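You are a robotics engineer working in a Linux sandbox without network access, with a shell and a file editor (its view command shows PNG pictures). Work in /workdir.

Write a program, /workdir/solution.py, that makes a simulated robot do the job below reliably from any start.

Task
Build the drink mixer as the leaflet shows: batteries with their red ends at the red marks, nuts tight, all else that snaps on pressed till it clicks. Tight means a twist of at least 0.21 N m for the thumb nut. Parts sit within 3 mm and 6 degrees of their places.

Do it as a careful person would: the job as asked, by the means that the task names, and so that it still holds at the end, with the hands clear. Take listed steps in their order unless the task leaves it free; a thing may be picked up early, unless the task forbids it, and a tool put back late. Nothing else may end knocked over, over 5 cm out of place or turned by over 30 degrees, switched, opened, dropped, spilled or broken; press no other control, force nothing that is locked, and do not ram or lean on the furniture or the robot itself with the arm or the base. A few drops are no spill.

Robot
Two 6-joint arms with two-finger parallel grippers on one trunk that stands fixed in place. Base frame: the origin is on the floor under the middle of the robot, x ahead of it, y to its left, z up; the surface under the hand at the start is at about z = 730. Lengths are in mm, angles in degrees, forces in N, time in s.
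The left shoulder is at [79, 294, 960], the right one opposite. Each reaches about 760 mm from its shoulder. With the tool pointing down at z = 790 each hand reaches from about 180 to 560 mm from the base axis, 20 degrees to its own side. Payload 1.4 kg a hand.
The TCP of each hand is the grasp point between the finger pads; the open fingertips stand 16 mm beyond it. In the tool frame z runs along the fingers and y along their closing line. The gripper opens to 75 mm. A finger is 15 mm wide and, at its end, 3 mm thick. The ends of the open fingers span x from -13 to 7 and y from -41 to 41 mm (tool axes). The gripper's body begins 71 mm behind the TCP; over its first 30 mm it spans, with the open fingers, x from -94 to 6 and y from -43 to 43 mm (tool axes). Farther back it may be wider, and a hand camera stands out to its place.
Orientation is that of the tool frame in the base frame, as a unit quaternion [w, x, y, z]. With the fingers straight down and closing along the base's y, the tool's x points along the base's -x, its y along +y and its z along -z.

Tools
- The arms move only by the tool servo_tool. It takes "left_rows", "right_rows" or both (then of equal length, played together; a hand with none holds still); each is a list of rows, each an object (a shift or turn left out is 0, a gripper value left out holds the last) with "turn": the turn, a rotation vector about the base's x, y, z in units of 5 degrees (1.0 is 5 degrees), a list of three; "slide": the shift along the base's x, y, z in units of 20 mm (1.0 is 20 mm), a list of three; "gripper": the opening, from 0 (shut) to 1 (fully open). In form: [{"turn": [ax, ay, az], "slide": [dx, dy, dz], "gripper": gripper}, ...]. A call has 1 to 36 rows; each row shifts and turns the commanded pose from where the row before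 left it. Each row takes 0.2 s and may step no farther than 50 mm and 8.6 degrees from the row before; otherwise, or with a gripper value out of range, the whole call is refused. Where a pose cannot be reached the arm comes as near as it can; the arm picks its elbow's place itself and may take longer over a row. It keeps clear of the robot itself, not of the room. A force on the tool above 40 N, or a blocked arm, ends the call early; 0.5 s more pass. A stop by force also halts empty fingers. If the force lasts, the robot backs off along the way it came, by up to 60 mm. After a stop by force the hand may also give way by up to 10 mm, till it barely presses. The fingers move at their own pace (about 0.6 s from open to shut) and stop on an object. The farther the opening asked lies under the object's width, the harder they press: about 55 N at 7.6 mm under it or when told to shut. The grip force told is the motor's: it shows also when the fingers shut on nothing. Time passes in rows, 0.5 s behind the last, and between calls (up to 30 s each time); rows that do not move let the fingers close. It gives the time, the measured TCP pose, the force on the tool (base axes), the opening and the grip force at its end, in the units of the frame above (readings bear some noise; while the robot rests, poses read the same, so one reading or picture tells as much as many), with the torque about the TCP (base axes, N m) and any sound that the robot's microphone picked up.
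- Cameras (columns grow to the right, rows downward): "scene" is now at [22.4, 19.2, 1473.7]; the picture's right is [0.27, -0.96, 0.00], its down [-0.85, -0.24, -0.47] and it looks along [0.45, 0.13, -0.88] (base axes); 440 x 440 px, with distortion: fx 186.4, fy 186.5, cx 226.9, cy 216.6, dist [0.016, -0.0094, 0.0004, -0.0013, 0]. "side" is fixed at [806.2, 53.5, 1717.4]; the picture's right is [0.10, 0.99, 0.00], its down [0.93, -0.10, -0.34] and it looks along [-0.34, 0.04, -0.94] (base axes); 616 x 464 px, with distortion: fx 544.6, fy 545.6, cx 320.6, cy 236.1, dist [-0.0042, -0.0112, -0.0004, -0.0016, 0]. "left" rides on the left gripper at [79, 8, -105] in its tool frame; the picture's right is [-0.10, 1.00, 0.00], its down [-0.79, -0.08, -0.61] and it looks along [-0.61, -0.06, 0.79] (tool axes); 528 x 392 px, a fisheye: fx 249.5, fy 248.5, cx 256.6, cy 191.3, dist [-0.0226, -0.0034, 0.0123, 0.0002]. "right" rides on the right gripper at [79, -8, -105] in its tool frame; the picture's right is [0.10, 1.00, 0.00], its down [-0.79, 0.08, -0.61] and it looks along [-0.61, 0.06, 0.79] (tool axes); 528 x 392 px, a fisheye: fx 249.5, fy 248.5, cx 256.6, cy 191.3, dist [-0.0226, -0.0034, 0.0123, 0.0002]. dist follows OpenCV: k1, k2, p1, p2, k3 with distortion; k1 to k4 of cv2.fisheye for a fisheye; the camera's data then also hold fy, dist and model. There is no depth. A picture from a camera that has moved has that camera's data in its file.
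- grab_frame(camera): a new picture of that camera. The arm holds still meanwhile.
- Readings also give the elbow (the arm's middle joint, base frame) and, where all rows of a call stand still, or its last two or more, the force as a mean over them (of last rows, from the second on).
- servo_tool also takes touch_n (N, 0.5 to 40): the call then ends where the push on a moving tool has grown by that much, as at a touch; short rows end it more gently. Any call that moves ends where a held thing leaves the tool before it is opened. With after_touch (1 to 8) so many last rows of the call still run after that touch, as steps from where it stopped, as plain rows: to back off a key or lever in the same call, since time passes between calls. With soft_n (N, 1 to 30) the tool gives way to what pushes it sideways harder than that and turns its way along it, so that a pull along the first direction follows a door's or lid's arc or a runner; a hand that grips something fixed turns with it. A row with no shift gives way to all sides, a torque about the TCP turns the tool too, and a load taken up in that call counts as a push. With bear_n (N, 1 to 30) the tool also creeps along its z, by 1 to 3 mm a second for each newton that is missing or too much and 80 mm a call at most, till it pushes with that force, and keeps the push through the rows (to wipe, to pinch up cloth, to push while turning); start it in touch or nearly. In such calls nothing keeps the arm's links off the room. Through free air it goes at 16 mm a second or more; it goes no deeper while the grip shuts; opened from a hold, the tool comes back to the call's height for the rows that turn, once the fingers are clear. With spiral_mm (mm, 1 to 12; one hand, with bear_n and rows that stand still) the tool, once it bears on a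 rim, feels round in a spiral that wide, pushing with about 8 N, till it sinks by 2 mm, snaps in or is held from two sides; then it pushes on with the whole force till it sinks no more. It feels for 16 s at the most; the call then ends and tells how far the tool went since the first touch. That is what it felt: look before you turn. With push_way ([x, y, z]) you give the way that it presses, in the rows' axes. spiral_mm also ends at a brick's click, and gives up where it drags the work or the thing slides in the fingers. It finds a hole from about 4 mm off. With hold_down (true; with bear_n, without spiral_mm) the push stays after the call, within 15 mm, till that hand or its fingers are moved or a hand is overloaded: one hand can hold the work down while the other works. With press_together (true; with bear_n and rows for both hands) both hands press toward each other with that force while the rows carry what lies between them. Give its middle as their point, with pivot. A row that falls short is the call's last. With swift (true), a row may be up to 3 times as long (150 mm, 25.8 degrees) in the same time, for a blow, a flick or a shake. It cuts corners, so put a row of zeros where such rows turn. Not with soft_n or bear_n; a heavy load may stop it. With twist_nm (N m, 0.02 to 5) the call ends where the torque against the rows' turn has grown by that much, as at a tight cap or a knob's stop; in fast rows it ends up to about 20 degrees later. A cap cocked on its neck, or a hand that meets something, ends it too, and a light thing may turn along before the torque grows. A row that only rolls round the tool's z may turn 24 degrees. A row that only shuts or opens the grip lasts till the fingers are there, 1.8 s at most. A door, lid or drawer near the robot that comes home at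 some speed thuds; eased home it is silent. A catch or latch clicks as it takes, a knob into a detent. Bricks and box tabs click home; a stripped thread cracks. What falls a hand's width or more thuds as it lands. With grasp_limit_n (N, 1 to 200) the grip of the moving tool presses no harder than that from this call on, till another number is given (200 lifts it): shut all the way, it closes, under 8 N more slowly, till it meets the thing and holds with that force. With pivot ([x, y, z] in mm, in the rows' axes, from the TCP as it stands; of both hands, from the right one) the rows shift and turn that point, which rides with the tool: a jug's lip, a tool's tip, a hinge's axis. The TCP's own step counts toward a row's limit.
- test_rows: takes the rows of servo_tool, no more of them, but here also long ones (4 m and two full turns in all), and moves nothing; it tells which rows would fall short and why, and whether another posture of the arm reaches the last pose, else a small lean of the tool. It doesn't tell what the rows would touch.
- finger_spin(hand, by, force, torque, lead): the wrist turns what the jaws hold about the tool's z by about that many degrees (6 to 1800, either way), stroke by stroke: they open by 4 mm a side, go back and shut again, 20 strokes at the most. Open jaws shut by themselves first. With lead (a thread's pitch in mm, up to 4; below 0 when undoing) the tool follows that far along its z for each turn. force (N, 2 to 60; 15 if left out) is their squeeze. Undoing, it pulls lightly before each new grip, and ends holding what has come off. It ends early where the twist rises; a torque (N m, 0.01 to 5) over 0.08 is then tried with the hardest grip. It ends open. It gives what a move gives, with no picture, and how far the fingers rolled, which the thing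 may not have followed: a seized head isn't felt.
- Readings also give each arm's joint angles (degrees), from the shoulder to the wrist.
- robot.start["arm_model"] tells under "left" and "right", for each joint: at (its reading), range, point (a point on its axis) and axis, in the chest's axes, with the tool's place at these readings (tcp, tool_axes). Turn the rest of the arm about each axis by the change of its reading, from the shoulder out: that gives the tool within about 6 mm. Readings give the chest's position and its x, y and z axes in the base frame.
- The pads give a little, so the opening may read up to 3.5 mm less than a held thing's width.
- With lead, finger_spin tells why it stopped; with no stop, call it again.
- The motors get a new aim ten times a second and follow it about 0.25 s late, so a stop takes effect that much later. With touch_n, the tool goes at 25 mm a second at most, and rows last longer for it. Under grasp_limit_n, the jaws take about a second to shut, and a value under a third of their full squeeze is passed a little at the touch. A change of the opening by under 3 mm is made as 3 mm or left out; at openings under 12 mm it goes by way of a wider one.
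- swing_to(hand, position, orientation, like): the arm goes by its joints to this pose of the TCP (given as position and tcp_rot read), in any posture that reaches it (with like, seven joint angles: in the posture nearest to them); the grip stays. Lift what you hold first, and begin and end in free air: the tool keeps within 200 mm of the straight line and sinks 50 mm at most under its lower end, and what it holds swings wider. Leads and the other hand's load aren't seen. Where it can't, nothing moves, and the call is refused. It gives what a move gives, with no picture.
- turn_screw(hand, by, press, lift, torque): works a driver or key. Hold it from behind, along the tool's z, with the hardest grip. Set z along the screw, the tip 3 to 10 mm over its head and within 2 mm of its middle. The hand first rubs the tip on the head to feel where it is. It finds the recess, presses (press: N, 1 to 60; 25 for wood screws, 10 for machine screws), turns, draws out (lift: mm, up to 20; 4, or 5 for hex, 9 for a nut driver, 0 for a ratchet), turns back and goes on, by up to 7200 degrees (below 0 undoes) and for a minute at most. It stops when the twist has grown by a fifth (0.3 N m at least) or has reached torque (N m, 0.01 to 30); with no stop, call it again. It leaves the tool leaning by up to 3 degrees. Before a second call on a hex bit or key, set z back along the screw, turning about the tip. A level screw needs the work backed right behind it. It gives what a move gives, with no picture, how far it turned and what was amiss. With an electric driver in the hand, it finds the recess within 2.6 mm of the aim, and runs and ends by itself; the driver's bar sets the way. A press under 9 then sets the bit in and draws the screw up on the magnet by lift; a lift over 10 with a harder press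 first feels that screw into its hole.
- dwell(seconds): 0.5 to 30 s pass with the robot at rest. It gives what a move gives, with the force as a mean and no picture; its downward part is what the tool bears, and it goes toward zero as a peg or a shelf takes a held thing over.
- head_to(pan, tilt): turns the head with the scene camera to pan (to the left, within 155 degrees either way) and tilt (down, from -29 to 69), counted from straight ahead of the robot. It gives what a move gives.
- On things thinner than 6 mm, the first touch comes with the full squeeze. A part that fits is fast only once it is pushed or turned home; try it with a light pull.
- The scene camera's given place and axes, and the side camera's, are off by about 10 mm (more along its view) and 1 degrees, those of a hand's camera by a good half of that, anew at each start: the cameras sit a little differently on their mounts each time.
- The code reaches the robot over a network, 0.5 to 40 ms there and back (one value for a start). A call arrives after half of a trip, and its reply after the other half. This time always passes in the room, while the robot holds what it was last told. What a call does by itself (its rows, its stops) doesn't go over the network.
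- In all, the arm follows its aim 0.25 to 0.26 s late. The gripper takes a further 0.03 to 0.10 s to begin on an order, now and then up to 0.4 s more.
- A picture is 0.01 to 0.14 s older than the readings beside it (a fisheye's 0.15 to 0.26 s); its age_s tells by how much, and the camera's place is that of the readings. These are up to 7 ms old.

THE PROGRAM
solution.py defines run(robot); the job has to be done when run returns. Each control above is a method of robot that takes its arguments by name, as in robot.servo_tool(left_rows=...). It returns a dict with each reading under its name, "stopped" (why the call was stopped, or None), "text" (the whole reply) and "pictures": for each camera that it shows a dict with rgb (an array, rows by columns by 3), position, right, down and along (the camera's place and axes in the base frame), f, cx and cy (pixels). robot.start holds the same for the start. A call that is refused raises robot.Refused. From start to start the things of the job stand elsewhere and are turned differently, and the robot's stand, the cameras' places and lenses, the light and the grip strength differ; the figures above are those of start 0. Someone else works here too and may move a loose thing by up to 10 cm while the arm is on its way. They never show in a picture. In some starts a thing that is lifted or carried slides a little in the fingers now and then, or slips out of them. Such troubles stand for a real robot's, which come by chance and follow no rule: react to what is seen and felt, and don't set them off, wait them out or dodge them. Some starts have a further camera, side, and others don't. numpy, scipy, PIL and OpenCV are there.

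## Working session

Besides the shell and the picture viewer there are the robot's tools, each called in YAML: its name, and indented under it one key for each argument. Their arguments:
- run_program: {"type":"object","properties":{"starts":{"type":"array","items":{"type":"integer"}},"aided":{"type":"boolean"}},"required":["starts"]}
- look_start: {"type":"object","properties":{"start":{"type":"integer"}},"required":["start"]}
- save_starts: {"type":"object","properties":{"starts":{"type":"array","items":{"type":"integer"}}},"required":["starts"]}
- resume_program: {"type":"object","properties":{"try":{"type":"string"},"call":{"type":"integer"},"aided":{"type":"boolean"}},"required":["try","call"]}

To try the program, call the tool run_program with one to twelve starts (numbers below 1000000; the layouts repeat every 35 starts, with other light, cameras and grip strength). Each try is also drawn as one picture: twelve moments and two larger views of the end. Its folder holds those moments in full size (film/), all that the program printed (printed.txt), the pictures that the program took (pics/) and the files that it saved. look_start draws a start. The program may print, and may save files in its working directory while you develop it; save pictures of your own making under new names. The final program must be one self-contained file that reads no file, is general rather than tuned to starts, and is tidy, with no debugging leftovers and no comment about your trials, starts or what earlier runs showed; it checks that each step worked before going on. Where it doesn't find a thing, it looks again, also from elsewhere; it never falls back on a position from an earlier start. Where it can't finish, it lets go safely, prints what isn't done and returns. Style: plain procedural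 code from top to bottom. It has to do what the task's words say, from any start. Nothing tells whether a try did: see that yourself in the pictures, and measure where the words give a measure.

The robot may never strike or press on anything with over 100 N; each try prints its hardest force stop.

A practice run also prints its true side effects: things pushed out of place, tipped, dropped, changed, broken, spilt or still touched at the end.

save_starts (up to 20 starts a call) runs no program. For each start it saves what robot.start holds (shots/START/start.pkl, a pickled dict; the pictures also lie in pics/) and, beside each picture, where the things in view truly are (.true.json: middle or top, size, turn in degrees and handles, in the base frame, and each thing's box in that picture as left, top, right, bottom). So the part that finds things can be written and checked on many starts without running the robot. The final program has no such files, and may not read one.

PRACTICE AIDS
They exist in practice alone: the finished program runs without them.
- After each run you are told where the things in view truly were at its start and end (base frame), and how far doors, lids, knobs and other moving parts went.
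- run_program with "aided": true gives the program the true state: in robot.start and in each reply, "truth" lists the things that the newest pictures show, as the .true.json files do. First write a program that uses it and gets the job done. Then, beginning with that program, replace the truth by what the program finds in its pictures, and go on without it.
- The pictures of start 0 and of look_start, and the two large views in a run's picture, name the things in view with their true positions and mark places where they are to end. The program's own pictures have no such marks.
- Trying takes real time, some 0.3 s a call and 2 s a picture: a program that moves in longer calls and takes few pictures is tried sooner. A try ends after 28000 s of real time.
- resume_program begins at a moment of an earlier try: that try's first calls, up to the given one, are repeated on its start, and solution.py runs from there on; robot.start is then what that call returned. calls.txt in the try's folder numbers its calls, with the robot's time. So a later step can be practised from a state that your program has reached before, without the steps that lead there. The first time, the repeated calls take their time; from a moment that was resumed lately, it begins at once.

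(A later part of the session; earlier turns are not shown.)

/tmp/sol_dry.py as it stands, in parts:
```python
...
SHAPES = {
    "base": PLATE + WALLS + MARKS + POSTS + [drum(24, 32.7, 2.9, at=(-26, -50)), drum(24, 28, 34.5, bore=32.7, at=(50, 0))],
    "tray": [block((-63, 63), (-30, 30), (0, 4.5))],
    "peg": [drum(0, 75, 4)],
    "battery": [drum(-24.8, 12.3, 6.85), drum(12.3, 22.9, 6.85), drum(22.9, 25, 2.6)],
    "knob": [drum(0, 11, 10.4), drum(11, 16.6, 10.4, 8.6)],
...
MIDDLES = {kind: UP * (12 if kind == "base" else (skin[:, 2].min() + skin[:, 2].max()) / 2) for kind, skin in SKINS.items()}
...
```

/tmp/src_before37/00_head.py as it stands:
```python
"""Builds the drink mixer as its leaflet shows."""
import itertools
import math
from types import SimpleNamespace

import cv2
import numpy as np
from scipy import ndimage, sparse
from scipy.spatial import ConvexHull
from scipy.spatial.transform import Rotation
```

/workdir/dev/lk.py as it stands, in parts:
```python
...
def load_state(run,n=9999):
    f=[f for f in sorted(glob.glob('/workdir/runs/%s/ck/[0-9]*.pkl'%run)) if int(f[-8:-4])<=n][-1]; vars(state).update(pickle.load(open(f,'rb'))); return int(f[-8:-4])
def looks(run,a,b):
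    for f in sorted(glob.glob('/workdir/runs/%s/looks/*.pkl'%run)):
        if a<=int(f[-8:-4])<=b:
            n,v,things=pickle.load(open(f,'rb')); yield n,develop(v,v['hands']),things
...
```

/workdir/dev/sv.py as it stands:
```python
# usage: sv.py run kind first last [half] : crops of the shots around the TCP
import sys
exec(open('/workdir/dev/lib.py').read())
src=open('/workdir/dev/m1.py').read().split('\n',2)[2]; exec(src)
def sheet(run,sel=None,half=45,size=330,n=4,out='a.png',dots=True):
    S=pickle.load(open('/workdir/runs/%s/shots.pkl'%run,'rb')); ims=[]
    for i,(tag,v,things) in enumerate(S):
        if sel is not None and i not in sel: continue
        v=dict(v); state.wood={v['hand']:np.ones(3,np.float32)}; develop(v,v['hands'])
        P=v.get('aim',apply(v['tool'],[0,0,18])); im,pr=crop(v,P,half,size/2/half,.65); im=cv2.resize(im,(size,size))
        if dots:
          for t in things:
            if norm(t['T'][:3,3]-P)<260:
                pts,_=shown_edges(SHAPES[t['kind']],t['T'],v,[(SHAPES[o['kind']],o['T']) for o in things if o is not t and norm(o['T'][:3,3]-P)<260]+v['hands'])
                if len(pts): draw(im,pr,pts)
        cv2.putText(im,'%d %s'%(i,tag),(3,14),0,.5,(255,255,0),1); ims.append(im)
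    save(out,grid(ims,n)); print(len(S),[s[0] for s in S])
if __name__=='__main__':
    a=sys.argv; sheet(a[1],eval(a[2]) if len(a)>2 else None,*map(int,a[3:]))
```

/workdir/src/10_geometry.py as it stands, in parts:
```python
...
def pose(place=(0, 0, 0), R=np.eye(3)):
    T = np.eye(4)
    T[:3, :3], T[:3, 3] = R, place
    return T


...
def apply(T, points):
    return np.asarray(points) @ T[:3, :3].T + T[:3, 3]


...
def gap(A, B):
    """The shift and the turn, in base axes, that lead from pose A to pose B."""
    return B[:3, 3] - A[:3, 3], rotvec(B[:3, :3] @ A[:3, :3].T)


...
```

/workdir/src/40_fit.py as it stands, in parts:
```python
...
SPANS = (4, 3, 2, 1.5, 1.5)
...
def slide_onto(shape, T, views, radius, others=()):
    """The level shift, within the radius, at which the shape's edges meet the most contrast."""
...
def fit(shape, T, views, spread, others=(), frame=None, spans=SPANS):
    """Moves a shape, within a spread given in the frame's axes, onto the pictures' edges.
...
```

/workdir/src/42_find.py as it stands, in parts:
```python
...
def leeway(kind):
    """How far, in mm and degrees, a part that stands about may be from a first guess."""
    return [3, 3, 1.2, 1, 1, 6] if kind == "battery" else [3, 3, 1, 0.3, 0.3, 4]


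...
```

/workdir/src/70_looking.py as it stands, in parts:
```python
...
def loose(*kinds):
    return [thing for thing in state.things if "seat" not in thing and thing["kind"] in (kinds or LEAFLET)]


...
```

View /workdir/v/a.png

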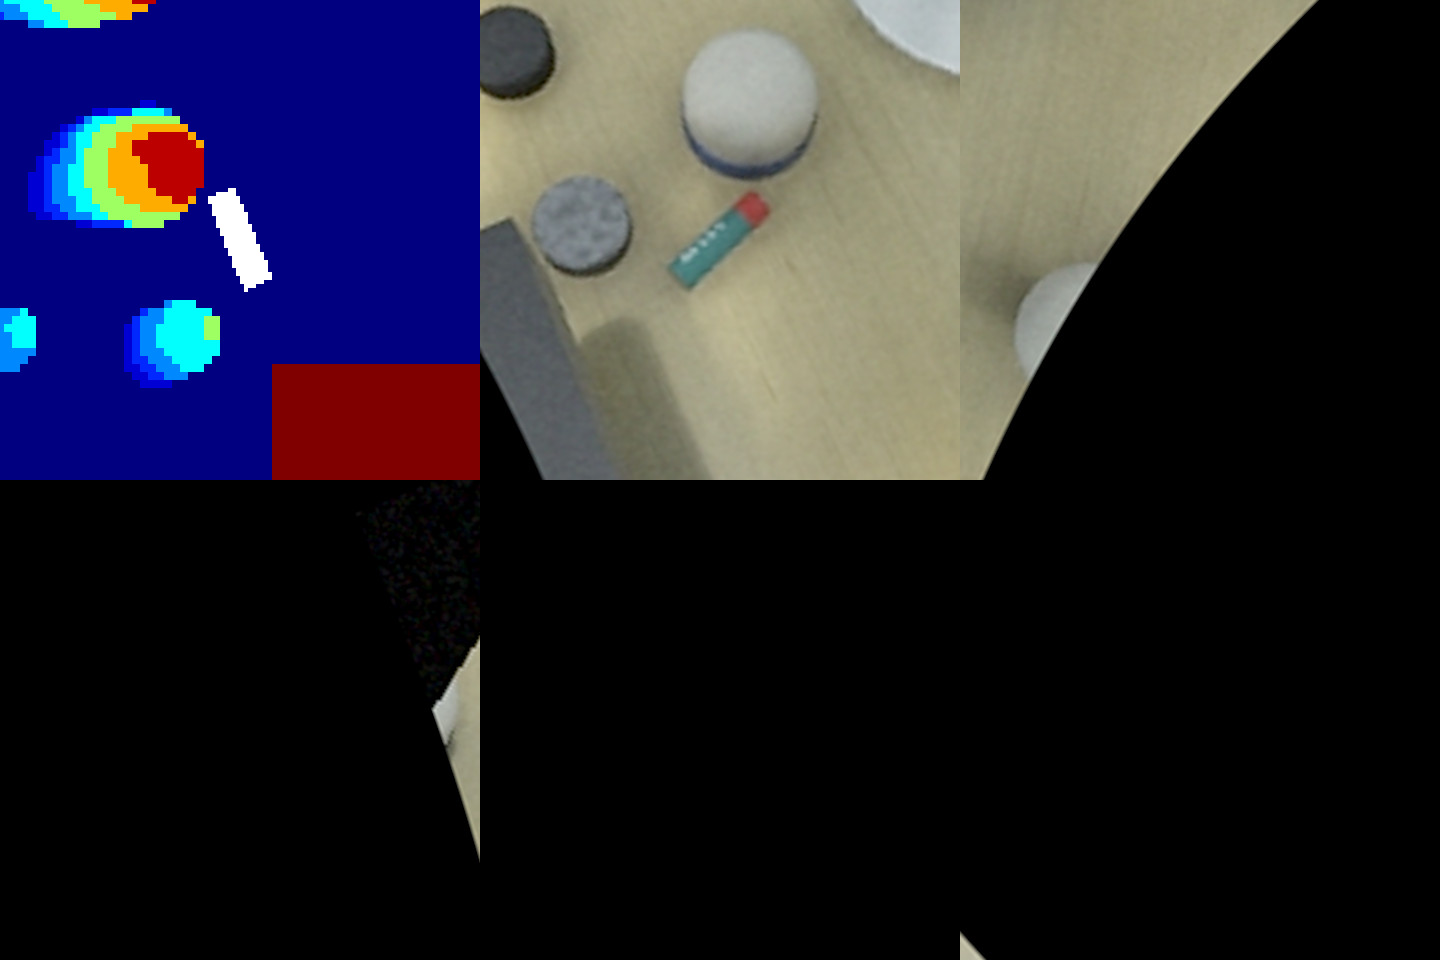

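```bash
cd /workdir && cat src/00_head.py src/40_fit.py src/42_find.py src/50_survey.py
```

```text
"""Builds the drink mixer as its leaflet shows."""
import functools
import itertools
import math
from types import SimpleNamespace

import cv2
import numpy as np
from numpy.linalg import inv
from scipy import ndimage, sparse
from scipy.spatial import ConvexHull
from scipy.spatial.transform import Rotation


# ---------------------------------------------------------------- fitting shapes to pictures

SPANS = (4, 3, 2, 1.5, 1.5)


def shown_edges(shape, T, view, others):
    """The shape's edge points, with their directions, that lie open to this picture and not right before the lens."""
    eye = view["T"][:3, 3]
    own_eye = apply(inv(T), eye)
    found = edges(shape, own_eye)
    found = found[~hides(shape, found[:, :3], own_eye, -0.25)]
    points, ways = apply(T, found[:, :3]), found[:, 3:] @ T[:3, :3].T
    keep = (sample(view["field"], project(view, points)) > 0.99) & (norm(points - eye) > 85)
    for other, place in others:
        if keep.any():
            keep[keep] = ~hides(other, apply(inv(place), points[keep]), apply(inv(place), eye), 1.0)
    return points[keep], ways[keep]


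def edge_pixels(view, points, ways):
    """Each edge point's pixel, the edge's direction and normal there, and the pixel's move per mm along each axis."""
    at = project(view, points)
    slopes = (project(view, points[:, None] + 0.1 * np.eye(3)) - at[:, None]) / 0.1
    along = unit(np.einsum("nk,nkj->nj", ways, slopes))
    return at, along, along[:, ::-1] * [1, -1], slopes


def contrast(change):
    """How strong a change of colour is; a mere change of brightness, as at a shadow, counts less."""
    return norm(change - 0.4 * change.mean(-1, keepdims=True))


def slide_onto(shape, T, views, radius, others=()):
    """The level shift, within the radius, at which the shape's edges meet the most contrast."""
    steps = np.arange(-radius, radius + 0.1, 1.0)
    shifts = np.stack(np.meshgrid(steps, steps, [0], indexing="ij"), -1).reshape(-1, 3)
    merit = np.zeros(len(shifts))
    for view in views:
        points, ways = shown_edges(shape, T, view, [*others, *view["hands"]])
        if len(points):
            every = len(points) // 80 + 1
            at, _, across, slopes = edge_pixels(view, points[::every], ways[::every])
            pixels, across = at[:, None] + shifts @ slopes, across[:, None] * 0.8
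            strength = contrast(sample(view["colour"], pixels + across) - sample(view["colour"], pixels - across))
            merit += (strength / (strength + 0.12)).sum(0)
    return shifted(T, shifts[merit.argmax()])


def seek_edges(view, points, ways, span):
    """How many pixels off each edge point the picture has its edge, how clear that is, and the pixels per mm of shift."""
    at, along, across, slopes = edge_pixels(view, points, ways)
    steps = np.arange(-span - 1, span + 1.1, 0.5)
    pixels = at[:, None] + steps[:, None] * across[:, None]
    profile = sum(sample(view["colour"], pixels + aside * along[:, None]) for aside in (-1, 0, 1)) / 3
    change = contrast(profile[:, 2:] - profile[:, :-2])
    before, middle, after = change[:, :-2], change[:, 1:-1], change[:, 2:]
    merit = ((middle >= before) & (middle > after)) * np.minimum(middle, 0.1 + 0.3 * middle) * np.exp(-(steps[2:-2] / span) ** 2)
    best = np.arange(len(at)), merit.argmax(1)
    offset = steps[2:-2][best[1]] + 0.25 * (after - before)[best] / np.maximum((2 * middle - before - after)[best], 1e-6)
    strength = np.maximum(middle[best] * (merit[best] > 0) - 0.015, 0)
    return offset.clip(-span, span), strength / (strength + 0.04), np.einsum("nj,nkj->nk", across, slopes)


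def fit(shape, T, views, spread, others=(), frame=None, spans=SPANS):
    """Moves a shape, within a spread given in the frame's axes, onto the pictures' edges.
    Gives its pose and how well its edges are borne out, from 0 to 1."""
    frame = T if frame is None else frame
    moved, placed, match = np.zeros(6), T, 0.0
    for span in spans:
        rows = []
        for view in views:
            points, ways = shown_edges(shape, placed, view, [*others, *view["hands"]])
            if len(points):
                offset, clarity, slopes = seek_edges(view, points, ways, span)
                slopes = slopes @ frame[:3, :3]
                rows.append(np.c_[slopes, np.radians(np.cross(apply(inv(frame), points), slopes)), offset, clarity])
        if sum(map(len, rows)) < 8:
            return T, 0.0
        rows = np.vstack(rows)
        J, offset, clarity, step = rows[:, :6], rows[:, 6], rows[:, 7], np.zeros(6)
        for scale in (span, span / 2, span / 3, span / 4):
            weight = clarity / (1 + ((offset - J @ step) / scale) ** 2)
            step = np.linalg.solve((J.T * weight) @ J + np.diag(np.power(spread, -2.0)), J.T @ (weight * offset) - moved / np.square(spread))
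        moved = moved + step
        placed = frame @ step_pose(moved) @ inv(frame) @ T
        match = np.mean(clarity * np.exp(-((offset - J @ step) / 0.8) ** 2))
    return placed, match
# ---------------------------------------------------------------- finding the parts
# A paint is a range of log(red / green), log(blue / green) and log(green), all zero for the table.

PAINTS = {"red": ((0.5, -0.4, -4), (4, 0.7, 2)), "teal": ((-4, 0.03, -2), (-0.25, 0.62, 2)), "blue": ((-4, 0.6, -2.5), (0, 4, 2)),
          "brass": ((-0.05, -4, -2), (0.5, -0.33, 2)), "dark": ((-0.35, -0.1, -4), (0.3, 0.7, -0.95)),
          "pale": ((-0.25, 0.1, -0.55), (0.06, 0.55, 2)), "grey": ((-0.3, 0.14, -1.3), (0.08, 0.65, 2))}
AREA = ((160, 860), (-620, 620))
OBLONG = ("base", "tray", "cover", "bridge")
LYING = rot([0, 90, 0])
RESTS = {kind: [pose()] for kind in SHAPES}
RESTS["battery"] = [pose([0, 0, 7.3], LYING)]
RESTS["sleeve"] = [pose([0, 0, 8]), pose([-57, 0, 9], LYING)]
RESTS["whisk"] = [pose(), pose([-56, 0, 10.5], rot([0, 87.6, 0]))]
RESTS["beaker"] = [pose(), pose([-45, 0, 26.8], rot([0, 88.7, 0]))]
RESTS["motor"] = [pose(), pose([-20, 0, 20], LYING)]
RESTS["cap"] = [pose(), pose([-18, 0, 24.4], LYING)]
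RESTS["knob"] = [pose(), pose([-8, 0, 10.6], LYING)]
COUNTS = {"base": 1, "tray": 1, "cover": 1, "bridge": 1, "beaker": 1, "sleeve": 2, "cap": 1, "motor": 1, "dish": 1, "whisk": 1,
          "battery": 4, "nut": 2, "knob": 1, "ring": 2}


def lattice(xs, ys, zs):
    return np.array([(x, y, z) for x in xs for y in ys for z in zs], float)


def outline(x, y, z):
    return np.vstack([lattice(np.linspace(-x, x, 5), (-y, y), [z]), lattice((-x, x), np.linspace(-y, y, 5), [z])])


def spot(paint, z, inner, outer):
    return [(paint, 1, np.vstack([circle(inner, z, 8), circle(inner * 0.6, z, 4)])), (paint, -1, circle(outer, z, 12))]


def roller(paint, radius, length):
    along = np.linspace(0.15, 0.85, 4) * length
    beside = np.r_[lattice([0], (-radius - 9, radius + 9), along), lattice([0], (-radius / 2, radius / 2), (-9, length + 9))]
    return [(paint, 1, lattice([-0.8 * radius], (-radius / 3, radius / 3), along)), (paint, -1, beside)]


# Points of each part that show a paint, and points beside it that do not, each group with its weight.
PROBES = {
    "base": [("pale", 0.6, lattice((-40, 20, 80, 122), (-64, -25, 25, 64), [24])), ("dark", 0.6, outline(28, 57, 36) - [86, 0, 0]),
             ("teal", 0.6, outline(28, 57, 42) - [86, 0, 0]), ("pale", -0.6, outline(142, 84, 24)), ("dark", -0.6, outline(42, 71, 36) - [86, 0, 0])],
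    "battery": [("teal", 0.65, lattice([0], [0], (-17, -10, -3, 4))), ("red", 0.6, lattice([0], [0], (15, 18))),
                ("teal", -0.6, lattice([0], (-12, 12), (-15, 0))), ("red", -0.6, lattice([0], (-12, 12), [16]))],
    "knob": spot("red", 12, 6, 17),
    "cover": [("teal", 1, outline(27, 56, 6)), ("teal", -1, outline(38, 67, 6))],
    "tray": [("grey", 1, outline(56, 24, 4)), ("grey", -1, outline(70, 38, 4))],
    "dish": spot("grey", 6, 24, 37),
    "beaker": spot("dark", 90, 18, 36),
    "sleeve": [("dark", 1, np.vstack([circle(5, z, 3) for z in range(15, 112, 24)])), ("dark", -1, np.vstack([circle(20, z, 6) for z in (70, 105)]))],
    "bridge": [("pale", 1, outline(63, 17, 12)), ("pale", -0.8, outline(74, 28, 12)), ("pale", -0.3, circle(5, 12, 3))],
    "ring": spot("blue", 6, 8, 17),
    "nut": spot("brass", 12, 10, 20),
    "whisk": [("grey", 0.8, circle(7, 105, 6)), ("grey", -1, circle(25, 105, 8)), ("grey", 0.4, circle(4, 5, 3)), ("grey", -0.4, circle(21, 5, 8))],
    "motor": spot("grey", 40, 15, 27),
    "cap": spot("red", 30, 19, 32),
}
PROBES_LYING = {
    "sleeve": [("dark", 1, lattice([0], [0], range(8, 112, 16))), ("dark", -1, np.r_[lattice([0], (-18, 18), (20, 57, 94)), [[0, 0, -12], [0, 0, 125]]])],
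    "whisk": [("grey", 0.6, lattice([0], (-6, 6), (95, 105))), ("grey", 0.3, lattice([0], [0], (4, 25, 45, 65))),
              ("grey", -1, np.r_[lattice([0], (-11, 11), (25, 65)), lattice([0], (-23, 23), [100]), [[0, 0, 122]]])],
    "beaker": roller("grey", 27, 90),
    "motor": roller("grey", 20, 40),
    "cap": roller("red", 24, 36),
    "knob": roller("red", 10, 17),
}


def probes(kind, T):
    """The paints, weights and points by which a part at this pose is known."""
    if abs(T[2, 2]) > 0.7:
        return [(paint, weight, apply(T, points)) for paint, weight, points in PROBES[kind]]
    across = unit(np.cross(UP, T[:3, 2]))
    T = pose(T[:3, 3], np.c_[np.cross(across, T[:3, 2]), across, T[:3, 2]])
    return [(paint, weight, apply(T, points)) for paint, weight, points in PROBES_LYING.get(kind, PROBES[kind])]


def tones(view):
    red, green, blue = np.moveaxis(np.log(cv2.GaussianBlur(view["colour"], (0, 0), 0.6) + 0.03), -1, 0)
    return np.dstack([red - green, blue - green, green])


def is_wood(view):
    redness, blueness, brightness = np.moveaxis(tones(view), -1, 0)
    return (redness > -0.09) & (redness < 0.08) & (blueness > -0.2) & (blueness < 0.11) & (brightness > -1.1)


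def painted(view, paint):
    """How well each pixel matches a paint, and whether it shows the room at all."""
    if paint not in view:
        low, high = np.array(PAINTS[paint], np.float32)
        inside = np.minimum(tones(view) - low, high - tones(view)) / np.float32([0.15, 0.1, 0.4])
        shown = view["field"] * view["clear"]
        view[paint] = (255 * np.dstack([np.clip(inside.min(2) + 0.5, 0, 1) * shown, shown])).astype(np.uint8)
    return view[paint]


def add_depth(views, things):
    """Enters in each picture how far off, pixel by pixel, these things hide what lies behind them."""
    for view in views:
        depth = np.full(view["field"].shape, np.inf, np.float32)
        for thing in things:
            points = apply(thing["T"], SKINS[thing["kind"]])
            pixels = np.round(project(view, points)).astype(int).clip(0, np.array(depth.shape[::-1]) - 1)
            np.minimum.at(depth, (pixels[:, 1], pixels[:, 0]), norm(points - view["T"][:3, 3]).astype(np.float32))
        view["depth"] = np.minimum(view.get("depth", np.inf), cv2.erode(depth, np.ones((3, 3))))


def laid_out(view, image, x, y, z):
    """An image of this picture laid onto a level grid, and how far each point of the grid is from the camera."""
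    eye = view["T"][:3, 3]
    away = np.sqrt(((x - eye[0]) ** 2 + (z - eye[2]) ** 2).astype(np.float32)[:, None] + ((y - eye[1]) ** 2).astype(np.float32))
    return cv2.remap(image, plane_pixels(view, x, y, z), None, cv2.INTER_NEAREST if image.ndim == 2 else cv2.INTER_LINEAR), away


def paint_layer(paint, views, x, y, z):
    """The share of the pictures that show this paint, at each point of a level grid."""
    total = np.zeros((len(x), len(y), 2), np.float32)
    for view in views:
        depth, away = laid_out(view, view["depth"], x, y, z)
        total += laid_out(view, painted(view, paint), x, y, z)[0] * (away < depth + 6)[..., None]
    return total[..., 0] / (total[..., 1] + 30 + 8 * len(views))


def likely_places(kind, rest, views, area, count):
    """The poses in this area at which a part's probes meet their paints best."""
    x, y = (low - 150 + 2.0 * np.arange(4 * int((high - low + 300) / 8)) for low, high in area)
    yaws = [0] if kind not in OBLONG and tilt_of(rest) < 1 else range(-90, 90 if kind == "sleeve" else 270, 4 if kind == "base" else 6)
    best, best_yaw, layers = np.full((len(x) - 150, len(y) - 150), -9, np.float32), np.zeros((len(x) - 150, len(y) - 150)), {}
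    for yaw in yaws:
        score = np.zeros_like(best)
        for paint, weight, points in probes(kind, yawed(yaw) @ rest):
            for i, j, level in np.round(points / [2, 2, 6]).astype(int).clip([-75, -75, 0], 74):
                if (paint, level) not in layers:
                    layers[paint, level] = paint_layer(paint, views, x, y, TABLE + 6 * level)
                score += np.float32(weight / len(points)) * layers[paint, level][75 + i:i - 75, 75 + j:j - 75]
        best_yaw[score > best] = yaw
        best = np.maximum(best, score)
    best = cv2.GaussianBlur(best, (0, 0), 0.7)
    i, j = np.nonzero((best == ndimage.maximum_filter(best, 15)) & (best > 0.12))
    return [yawed(best_yaw[i[k], j[k]], [x[75 + i[k]], y[75 + j[k]], TABLE]) @ rest for k in np.argsort(-best[i, j])[:count]]


def open_to(view, points, others):
    eye = view["T"][:3, 3]
    free = np.ones(len(points), bool)
    for shape, place in others:
        free &= ~hides(shape, apply(inv(place), points), apply(inv(place), eye), 0)
    return free


def paint_match(kind, T, views, others):
    score = 0
    for paint, weight, points in probes(kind, T):
        total = sum(open_to(view, points, [*others, *view["hands"]]) @ sample(painted(view, paint), project(view, points)).astype(float)
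                    for view in views)
        score += weight * total[0] / (total[1] + 100)
    return score


def nearest_views(views, T, others, count):
    middle = T[None, :3, 3] + 10 * UP
    seeing = [view for view in views if sample(view["field"] * view["clear"], project(view, middle))[0] > 0.99 and open_to(view, middle, others)[0]]
    return sorted(seeing, key=lambda view: norm(view["T"][:3, 3] - middle[0]))[:count]


def shapes_near(things, place, radius=260):
    return [(SHAPES[thing["kind"]], thing["T"]) for thing in things if norm(thing["T"][:2, 3] - place[:2]) < radius]


def leeway(kind):
    """How far, in mm and degrees, a part that stands about may be from a first guess."""
    return [3, 3, 1.2, 1, 1, 6] if kind == "battery" else [3, 3, 1, 0.3, 0.3, 4]


def guesses(kind, views, known, count):
    """Likely poses of a part, batch by batch: on the table each way it can rest, then, if it may have been dropped, on the base."""
    for rest in RESTS[kind]:
        poses = likely_places(kind, rest, views, AREA, count)
        in_tray = [any(overlaps(kind, raised(T, -4), other) for other in known if other["kind"] == "tray") for T in poses]
        yield [raised(T, 4 * inside) for T, inside in zip(poses, in_tray)]
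    for rest in RESTS[kind] if kind in state.handled and known else []:
        base = known[0]["T"]
        for level in (24, 36) if kind == "battery" else (24,):
            poses = likely_places(kind, raised(rest, level), views, base[:2, 3, None] + [-150, 150], count)
            yield [T for T in poses if (np.abs(apply(inv(base) @ T, MIDDLES[kind])[:2]) < [130, 72]).all()]


def judged(kind, T, views, known):
    """A guess fitted to the pictures, with a score from 0 to 1."""
    middle = apply(T, MIDDLES[kind])
    others = shapes_near(known, middle)
    seeing = nearest_views(views, pose(middle), others, 8) or nearest_views(views, pose(middle), [], 8)
    others += [(SHAPES[part["kind"]], T @ part["seat"]) for part in mounted() if kind == "base"]
    if not seeing:
        return {"kind": kind, "T": T, "score": 0}
    fallen, fits = kind != "battery" and tilt_of(T) > 45, []
    for turn in (0, -12, 12, 168, 180, 192)[:3 if kind == "sleeve" else 6] if fallen else [0]:
        start = slide_onto(SHAPES[kind], yawed(turn, middle) @ shifted(T, -middle), seeing[:4], 16 if fallen else 4, others)
        fits.append(fit(SHAPES[kind], start, seeing, leeway(kind), others, pose(apply(start, MIDDLES[kind]))))
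    T, match = max(fits, key=lambda result: result[1])
    return {"kind": kind, "T": T, "score": match * np.clip(paint_match(kind, T, seeing, others) / 0.7, 0, 1)}


def search(kind, views, known, wanted, earlier, seats):
    """Candidates for a kind of part, best first; those near where such a part was before count a little more."""
    found = []
    for batch in itertools.chain([earlier + seats], guesses(kind, views, known, wanted + 7)):
        for T in batch:
            if any(T is seat for seat in seats) or not any(overlaps(kind, T, other) for other in known):
                found.append(judged(kind, T, views, known))
                found[-1]["score"] += 0.07 * any(norm(T[:2, 3] - before[:2, 3]) < 130 for before in earlier)
        found.sort(key=lambda thing: -thing["score"])
        found = [thing for n, thing in enumerate(found) if not any(overlaps(kind, thing["T"], other) for other in found[:n])]
        if sum(thing["score"] > 0.45 for thing in found) >= wanted:
            break
    return found


def overlaps(kind, T, other):
    """Whether a part at this pose would stand inside another."""
    middle = apply(inv(other["T"]) @ T, MIDDLES[kind])
    solid = [dict(piece, bore=0) for piece in SHAPES[other["kind"]]]
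    return hides(solid, middle[None], middle + 0.5, 4)[0]
# ---------------------------------------------------------------- the survey

# The left hand's poses, high over the table, as x, y, z, heading, tilt and roll; the right hand mirrors them.
SURVEY = [(250, 330, 950, 5, -8, 0), (330, 470, 960, 15, 12, -25), (450, 420, 965, 15, 22, 35), (470, 270, 960, 0, 28, -5),
          (400, 230, 940, -10, 0, -60), (300, 200, 940, -15, -5, 60), (480, 130, 965, -20, 26, 30), (440, 10, 960, -35, 20, -35),
          (330, 0, 945, -45, 8, 20), (240, 90, 945, -40, -12, -30), (330, 150, 990, -20, 15, 5), (400, 330, 935, 5, 5, 75)]
PARK = (230, 430, 980, 30, 0, 0)


def mirrored(hand, x, y, z, heading, tilt, roll):
    s = SIDE[hand]
    return pose([x, y * s, z], pointing(heading * s, tilt, roll * s))


def survey_pictures(hand):
    views = []
    for place in SURVEY:
        follow(hand, [mirrored(hand, *place)] * 2)
        views.append(raw_picture(hand))
    follow(hand, [mirrored(hand, *PARK)])
    mounts = np.array([inv(view["read"]) @ view["T"] for view in views])
    state.given_mount[hand] = pose(mounts[:, :3, 3].mean(0), Rotation.from_matrix(mounts[:, :3, :3]).mean().as_matrix())
    table = np.stack(np.meshgrid(np.arange(200, 560, 10.0), np.arange(-350, 350, 10.0), [TABLE]), -1).reshape(-1, 3)
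    backdrop = np.percentile([view["rgb"] for view in views], 75, axis=0).astype(np.float32)
    clear = backdrop.mean(2) > 0.6 * np.median(backdrop[:140, 150:380])
    seen = [sample(view["rgb"], pixels)[sample(clear.astype(np.float32), pixels) > 0.99] for view in views for pixels in [project(view, table)]]
    state.clear[hand], state.wood[hand] = clear, np.median(np.vstack(seen), 0).astype(np.float32)
    for view in views:
        view.update(mount=state.given_mount[hand], read=view["T"] @ inv(state.given_mount[hand]), clear=clear)
        develop(view, [])
    return views, develop(dict(views[0], rgb=backdrop), [])


def survey():
    """Pictures of the whole table, from which the arms' errors and the fingers' places are worked out."""
    for hand in SIDE:
        jaws(hand, 75)
        follow(hand, [mirrored(hand, *PARK)])
    taken = {hand: survey_pictures(hand) for hand in SIDE}
    views = taken["left"][0] + taken["right"][0]
    errors = calibrate(views)
    for hand, (own, backdrop) in taken.items():
        backdrop["T"] = step_pose(errors[hand][18:]) @ state.given_mount[hand]
        fingers, _ = fit(finger_tips(hand, 75), pose(), [backdrop], [3, 3, 3, 0.5, 0.5, 1.5], spans=(8, 6, 4, 3, 2, 1.5, 1.5))
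        state.errors[hand] = np.r_[errors[hand][:18], fingers[:3, 3], rotvec(fingers)]
        state.mount[hand] = inv(fingers) @ backdrop["T"]
        state.foot[hand] = foot_pose(hand, errors[hand])
        state.offsets[hand] = joint_errors(hand, np.array([0, 60, 70, 30, 90, 0]), errors[hand], 0)
        for view in own:
            view["hands"] = [(gripper(75), view["T"] @ inv(state.mount[hand]))]
    return views
```

```bash
cd /workdir && cat src/45_robot.py src/10_geometry.py
```

```text
# ---------------------------------------------------------------- the robot

state = SimpleNamespace(robot=None, reply=None, read={}, aim={}, width={}, play={"left": 0.0, "right": 0.0},
                        errors={"left": np.zeros(24), "right": np.zeros(24)}, mount={}, given_mount={}, wood={},
                        foot={}, offsets={}, clear={}, way_out={"left": 0, "right": 0}, snaps=0,
                        things=[], clutter=None, bare=None, hand=None, held=None, failed=[], handled=set())


class Trouble(Exception):
    """A step did not go as it should."""


def note(reply):
    for hand in SIDE:
        w, x, y, z = reply[hand + "_tcp_rot"]
        T = pose(reply[hand + "_position"], Rotation.from_quat([x, y, z, w]).as_matrix())
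        swing = inverse(hand, T)[0] - inverse(hand, state.read.get(hand, T))[0]
        state.play[hand] = np.clip(state.play[hand] + swing / 0.15, -1, 1)
        state.read[hand], state.width[hand] = T, reply[hand + "_gripper_width"]
    state.reply = reply
    listen(reply)
    return reply


def listen(reply):
    state.snaps += sum("heard" in line and ("snap" in line or "click" in line) for line in reply["text"].splitlines())


def tool(hand):
    """Where the hand's TCP truly is."""
    return true_flange(hand, state.read[hand], state.errors[hand], state.play[hand])


def as_read(hand, T):
    return read_flange(hand, T, state.errors[hand], state.play[hand])


def row(shift=(0, 0, 0), turn=(0, 0, 0)):
    return {"slide": [float(v) / 20 for v in shift], "turn": [float(v) / 5 for v in turn]}


def rows_along(start, path, pace):
    """Rows that lead through these poses, at most pace mm each."""
    rows = []
    for goal in path:
        shift, turn = gap(start, goal)
        count = math.ceil(max(norm(shift) / pace, norm(turn) / 8, 1e-6))
        rows += [row(shift / count, turn / count)] * count
        start = goal
    return rows


def servo(hand, rows, **options):
    """Plays rows and keeps track of the commanded pose. Tells whether they ran to their end."""
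    for first in range(0, len(rows), 36):
        reply = note(state.robot.servo_tool(**{hand + "_rows": rows[first:first + 36]}, **options))
        if reply["stopped"] or "out of reach" in reply["text"]:
            state.aim[hand] = state.read[hand]
            if state.held and "left the tool" in reply["text"]:
                raise Trouble(f"the {state.held['kind']} slipped out of the fingers")
            return False
        for step in rows[first:first + 36]:
            aim = state.aim.get(hand, state.read[hand])
            state.aim[hand] = pose(aim[:3, 3] + 20 * np.array(step.get("slide", 0)), rot(5 * np.array(step.get("turn", [0, 0, 0]))) @ aim[:3, :3])
    return True


def steer(hand, path, pace=5, **options):
    """Commands the hand along these poses, whatever holds it back."""
    return servo(hand, rows_along(state.aim[hand], [as_read(hand, T) for T in path], pace) + [{}], **options)


def follow(hand, path, pace=35, **options):
    """Moves a free hand from where it is along these poses."""
    state.aim[hand] = state.read[hand]
    return steer(hand, path, pace, **options)


def nudge(hand, T, share):
    """Moves the joints gently a share of the way to this pose; a nearly straight elbow, which would swing far, is spared."""
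    q = inverse(hand, state.read[hand])
    start, places, axes = forward(hand, q)
    slopes = np.r_[np.radians(np.cross(axes, start[:3, 3] - places)).T, 3 * axes.T]
    shift, turn = gap(start, as_read(hand, T))
    change = share * np.linalg.solve(slopes.T @ slopes + 0.3 * np.eye(6), slopes.T @ np.r_[shift, 3 * turn])
    path = [forward(hand, on_the_way)[0] for on_the_way in np.linspace(q, q + change, math.ceil(np.abs(change).max() / 1.3) + 1)[1:]]
    return servo(hand, rows_along(start, path, 10) + [{}])


def settle(hand, T, within=0.8):
    """Nudges the hand, which trails its command, until it stands at this pose."""
    state.aim[hand] = state.read[hand]
    for tried in range(11):
        shift, turn = gap(tool(hand), T)
        if max(norm(shift), norm(turn)) < within * (1 + max(tried - 3, 0) / 4) or not nudge(hand, T, 1 if norm(shift) > 3 else 0.8):
            break
        if norm(gap(state.read[hand], state.aim[hand])[0]) > 30 or state.reply[hand + "_wrist_force"][2] > 12:
            relax(hand)
            break
    state.aim[hand] = state.read[hand]
    if norm(gap(tool(hand), T)[0]) > 5 + within:
        trace("  held back", *gap(tool(hand), T), state.reply[hand + "_wrist_force"])  #D
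        raise Trouble("the hand is held back")


def jaws(hand, width, **options):
    return servo(hand, [{"gripper": float(np.clip(width / 75, 0, 1))}, {}], **options)


def raw_picture(hand):
    reply = state.robot.grab_frame(camera=hand)
    listen(reply)
    shot = reply["pictures"][hand]
    axes = Rotation.from_matrix(np.array([shot["right"], shot["down"], shot["along"]]).T).as_matrix()
    return {"hand": hand, "rgb": shot["rgb"], "focal": np.array([shot["f"], shot["fy"]]), "centre": np.array([shot["cx"], shot["cy"]]),
            "dist": shot["dist"], "T": pose(shot["position"], axes), "read": state.read[hand], "play": state.play[hand]}


@functools.cache
def lens_field(height, width):
    field = np.zeros((height, width), np.float32)
    field[3:-3, 3:-3] = np.hypot(*np.ogrid[3 - height // 2:height // 2 - 3, 3 - width // 2:width // 2 - 3]) < 250
    return field


def develop(view, hands):
    """Adds the colours, as shares of the table's, and what hides the view."""
    view["colour"] = view["rgb"].astype(np.float32) / state.wood[view["hand"]]
    view["field"], view["hands"] = lens_field(*view["rgb"].shape[:2]), hands
    return view


def picture(hand):
    view = raw_picture(hand)
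    view["tool"] = true_flange(hand, view["T"] @ inv(state.given_mount[hand]), state.errors[hand], view["play"])
    view["T"], view["clear"] = view["tool"] @ state.mount[hand], True
    return develop(view, [(gripper(state.width[hand]), view["tool"]), (gripper(state.width[OTHER[hand]]), tool(OTHER[hand]))])


def press(hand, newtons, at):
    """Bears straight down through this point: each soft joint is asked for the torque that takes."""
    q = inverse(hand, state.read[hand])
    T, places, axes = forward(hand, q)
    torques = np.cross(axes, T[:3, 3] + at - tool(hand)[:3, 3] - places)[:, 2] * newtons / 1000
    return servo(hand, rows_along(state.aim[hand], [forward(hand, q - np.degrees(torques / STIFFNESS))[0]], 10) + [{}] * 2)


def relax(hand):
    """Takes the command back to where the hand stands, for as long as that eases it and does not just move it."""
    before = np.inf
    for _ in range(4):
        lead = norm(gap(state.aim[hand], state.read[hand])[0])
        if not 1.5 < lead < 0.7 * before:
            break
        servo(hand, rows_along(state.aim[hand], [state.read[hand]], 15) + [{}])
        before = lead
    state.aim[hand] = state.read[hand]


def lower(hand, T, most=9.0):
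    """Lets the hand straight down to this pose, steering it on the way, till it is there or bears on something;
    far above the pose it pushes harder. Gives how far above the pose it stays."""
    sunk = 0
    for _ in range(60):
        shift, turn = gap(tool(hand), T)
        lead, twist = gap(state.read[hand], state.aim[hand])
        if shift[2] > -0.7 or lead[2] < -most - max(8 * (sunk > 1), 12 * (shift[2] < -19)):
            break
        aside = 0.7 * shift[:2] - 0.5 * lead[:2] * (norm(lead[:2]) > 6)
        down = np.clip(-shift[2] / 2 - 4, 2.5, 22) if lead[2] > -6 else 2.5
        if not servo(hand, rows_along(pose(), [pose([*aside, -down], rot(0.5 * turn * (norm(twist) < 4)))], 6) + [{}]):
            break
        sunk = gap(tool(hand), T)[0][2] - shift[2]
    return -gap(tool(hand), T)[0][2]
# ---------------------------------------------------------------- geometry

TABLE = 730.0
UP = np.array([0.0, 0.0, 1.0])
DOWN = np.diag([-1.0, 1.0, -1.0])
SIDE = {"left": 1, "right": -1}
OTHER = {"left": "right", "right": "left"}
JOINT_LOW = np.array([-148.0, -88, 22, -88, 2, -118])
JOINT_HIGH = np.array([173.0, 118, 175, 88, 178, 118])
UPPER_ARM, FOREARM = 264.0, np.hypot(245, 60)
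STIFFNESS = np.array([80.0, 80, 80, 10, 10, 10])


def norm(v):
    return np.linalg.norm(v, axis=-1)


def unit(v):
    return v / (norm(v)[..., None] + 1e-12)


def wrap(angle, period=360):
    return (angle + period / 2) % period - period / 2


def rot(vector):
    """The rotation matrix of a rotation vector in degrees."""
    return cv2.Rodrigues(np.radians(np.array(vector, float)))[0]


def rotvec(R):
    return np.degrees(cv2.Rodrigues(np.ascontiguousarray(R[:3, :3]))[0].ravel())


def pose(place=(0, 0, 0), R=np.eye(3)):
    T = np.eye(4)
    T[:3, :3], T[:3, 3] = R, place
    return T


def step_pose(six):
    return pose(six[:3], rot(six[3:]))


def yawed(yaw, place=(0, 0, 0)):
    return pose(place, rot([0, 0, yaw]))


def yaw_of(T):
    return np.degrees(np.arctan2(T[1, 0], T[0, 0]))


def tilt_of(T):
    return np.degrees(np.arccos(np.clip(T[2, 2], -1, 1)))


def apply(T, points):
    return np.asarray(points) @ T[:3, :3].T + T[:3, 3]


def shifted(T, by):
    return pose(T[:3, 3] + by, T[:3, :3])


def raised(T, by):
    return shifted(T, UP * by)


def gap(A, B):
    """The shift and the turn, in base axes, that lead from pose A to pose B."""
    return B[:3, 3] - A[:3, 3], rotvec(B[:3, :3] @ A[:3, :3].T)


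def between(A, B, share):
    shift, turn = gap(A, B)
    return pose(A[:3, 3] + shift * share, rot(turn * share) @ A[:3, :3])


def pointing(heading, tilt, roll=0):
    """Tool axes: fingers down, tilted up toward the heading, then rolled about themselves."""
    return rot([0, 0, heading]) @ rot([0, -tilt, 0]) @ rot([0, 0, roll]) @ DOWN


def bearing(hand, place):
    """The heading from a hand's shoulder to a place."""
    return np.degrees(np.arctan2(place[1] - 300 * SIDE[hand], place[0] - 60))


def reach(hand, place):
    return np.hypot(place[1] - 300 * SIDE[hand], place[0] - 60)


def forward(hand, q):
    """The tool's pose at these joint angles, and each joint's place and axis."""
    s = SIDE[hand]
    T = pose([60, 300 * s, 960])
    links = ([0, 0, 0], [20, 0, 0], [0, 0, 264], [245, 0, 60], [0, 0, -74], [0, 0, 0])
    axes = np.array([[0, 0, -s], [0, 1, 0], [0, 1, 0], [0, 1, 0], [s, 0, 0], [0, 0, s]], float)
    places, directions = [], []
    for link, axis, angle in zip(links, axes, q - np.array([0, 0, 90, 90, 90, 0])):
        T = T @ pose(link, rot(axis * angle))
        places.append(T[:3, 3])
        directions.append(T[:3, :3] @ axis)
    return T @ pose([-44, 0, -166.3], DOWN), np.array(places), np.array(directions)


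def inverse(hand, T):
    """The joint angles for a tool pose; beyond its reach the arm comes out straight."""
    s = SIDE[hand]
    wrist = T[:3, 3] - T[:3, :3] @ [44, 0, 166.3] - [60, 300 * s, 960]
    heading = math.atan2(wrist[1], wrist[0])
    M = rot([0, 0, -math.degrees(heading)]) @ T[:3, :3] @ DOWN
    pitch, sway, roll = math.atan2(M[0, 2], M[2, 2]), math.asin(max(-1, min(1, -M[1, 2]))), math.atan2(M[1, 0], M[1, 1])
    out = math.hypot(wrist[0], wrist[1]) + 74 * math.sin(pitch) - 20
    up = wrist[2] + 74 * math.cos(pitch)
    bend = math.acos(max(-1, min(1, (out ** 2 + up ** 2 - UPPER_ARM ** 2 - FOREARM ** 2) / (2 * UPPER_ARM * FOREARM))))
    shoulder = math.atan2(out, up) - math.atan2(FOREARM * math.sin(bend), UPPER_ARM + FOREARM * math.cos(bend))
    elbow = bend + math.atan2(60, 245)
    return np.degrees([-s * heading, shoulder, elbow, pitch + math.pi - shoulder - elbow, math.pi / 2 + s * sway, s * roll])


def joint_room(q):
    return min((q - JOINT_LOW).min(), (JOINT_HIGH - q).min())


def project(view, points):
    """The pixels at which a hand camera sees these points."""
    p = (np.asarray(points) - view["T"][:3, 3]) @ view["T"][:3, :3]
    r = np.hypot(p[..., 0], p[..., 1]) + 1e-9
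    angle = np.arctan2(r, p[..., 2])
    a2, k = np.minimum(angle * angle, 2.0), view["dist"]
    scale = angle * (1 + a2 * (k[0] + a2 * (k[1] + a2 * (k[2] + a2 * k[3])))) / r
    return p[..., :2] * scale[..., None] * view["focal"] + view["centre"]


def lens_rays(view, pixels):
    """The directions, in the camera's axes, in which these pixels look."""
    p = (np.asarray(pixels, float) - view["centre"]) / view["focal"]
    r = norm(p) + 1e-9
    angle, k = r, view["dist"]
    for _ in range(6):
        a2 = angle * angle
        angle = r / (1 + a2 * (k[0] + a2 * (k[1] + a2 * (k[2] + a2 * k[3]))))
    return np.concatenate([p * (np.sin(angle) / r)[..., None], np.cos(angle)[..., None]], -1)


def sample(image, pixels):
    flat = np.asarray(pixels, np.float32).reshape(-1, 2)
    grid = np.resize(flat, (len(flat) // 1024 + 1, 1024, 2))
    values = cv2.remap(image, grid, None, cv2.INTER_LINEAR)
    return values.reshape(-1, *image.shape[2:])[:len(flat)].reshape(*pixels.shape[:-1], *image.shape[2:])
```

```bash
cd /workdir && cat > /tmp/r332.py <<'E'
exec(open('/workdir/dev/lk.py').read().split("if __name__")[0])
run='047_start332'
for ck,ns in ((602,(610,)),(680,(685,691)),(746,(751,757)),(812,(817,824)),(879,(884,889,892))):
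    load_state(run,ck); b=loose('beaker')[0]; T0=b['T']; S=SHAPES['beaker']
    views=[v for n in ns for _,v,_ in looks(run,n,n)]
    for k in range(1,len(views)+1):
        vs=views[:k]; out=[]
        for start in (T0,slide_onto(S,T0,vs,7),slide_onto(S,T0,vs,12),slide_onto(S,T0,vs,18)):
            T,m=fit(S,start,vs,leeway('beaker'),[],pose(apply(start,MIDDLES['beaker'])))
            m2=fit(S,T,vs[-1:],leeway('beaker'),[],pose(apply(start,MIDDLES['beaker'])),SPANS[-2:])[1]
            out.append('%s %.2f %.2f'%(gap(T0,T)[0][:2],m,m2))
        print(ns[:k],*out,sep=' | ')
E
python /tmp/r332.py
```

```text
(610,) | [-2.27  0.84] 0.59 0.60 | [-2.45  0.9 ] 0.59 0.60 | [11.07 -7.82] 0.44 0.47 | [16.98 -0.6 ] 0.50 0.50
(685,) | [-2.14  1.41] 0.60 0.60 | [ 4.47 -2.79] 0.51 0.52 | [11.69 -7.49] 0.48 0.49 | [ 17.23 -11.11] 0.47 0.48
(685, 691) | [-1.23  0.76] 0.44 0.27 | [3.85 0.81] 0.50 0.57 | [3.85 0.81] 0.50 0.57 | [18.12 -7.33] 0.34 0.26
(751,) | [-2.4   0.82] 0.60 0.60 | [ 6.78 -5.19] 0.49 0.52 | [10.23 -7.42] 0.48 0.50 | [10.23 -7.42] 0.48 0.50
(751, 757) | [-3.01  1.16] 0.45 0.26 | [4.24 1.32] 0.43 0.55 | [10.06 -2.04] 0.38 0.28 | [12.13 -3.1 ] 0.36 0.25
(817,) | [-1.92  1.28] 0.57 0.58 | [ 5.32 -3.29] 0.50 0.52 | [10.81 -6.88] 0.46 0.49 | [14.16  0.13] 0.48 0.49
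(817, 824) | [-1.79  1.3 ] 0.37 0.25 | [4.8 2. ] 0.42 0.54 | [10.82 -1.4 ] 0.35 0.29 | [13.41 -2.93] 0.35 0.26
(884,) | [2.31 1.71] 0.46 0.47 | [6.3  0.51] 0.43 0.45 | [6.3  0.51] 0.43 0.45 | [6.3  0.51] 0.43 0.45
(884, 889) | [-1.84  1.29] 0.39 0.57 | [-1.87  1.31] 0.39 0.57 | [-1.87  1.31] 0.39 0.57 | [-1.87  1.31] 0.39 0.57
(884, 889, 892) | [-1.83  1.22] 0.40 0.46 | [1.18 1.93] 0.35 0.42 | [1.18 1.93] 0.35 0.42 | [1.18 1.93] 0.35 0.42
```

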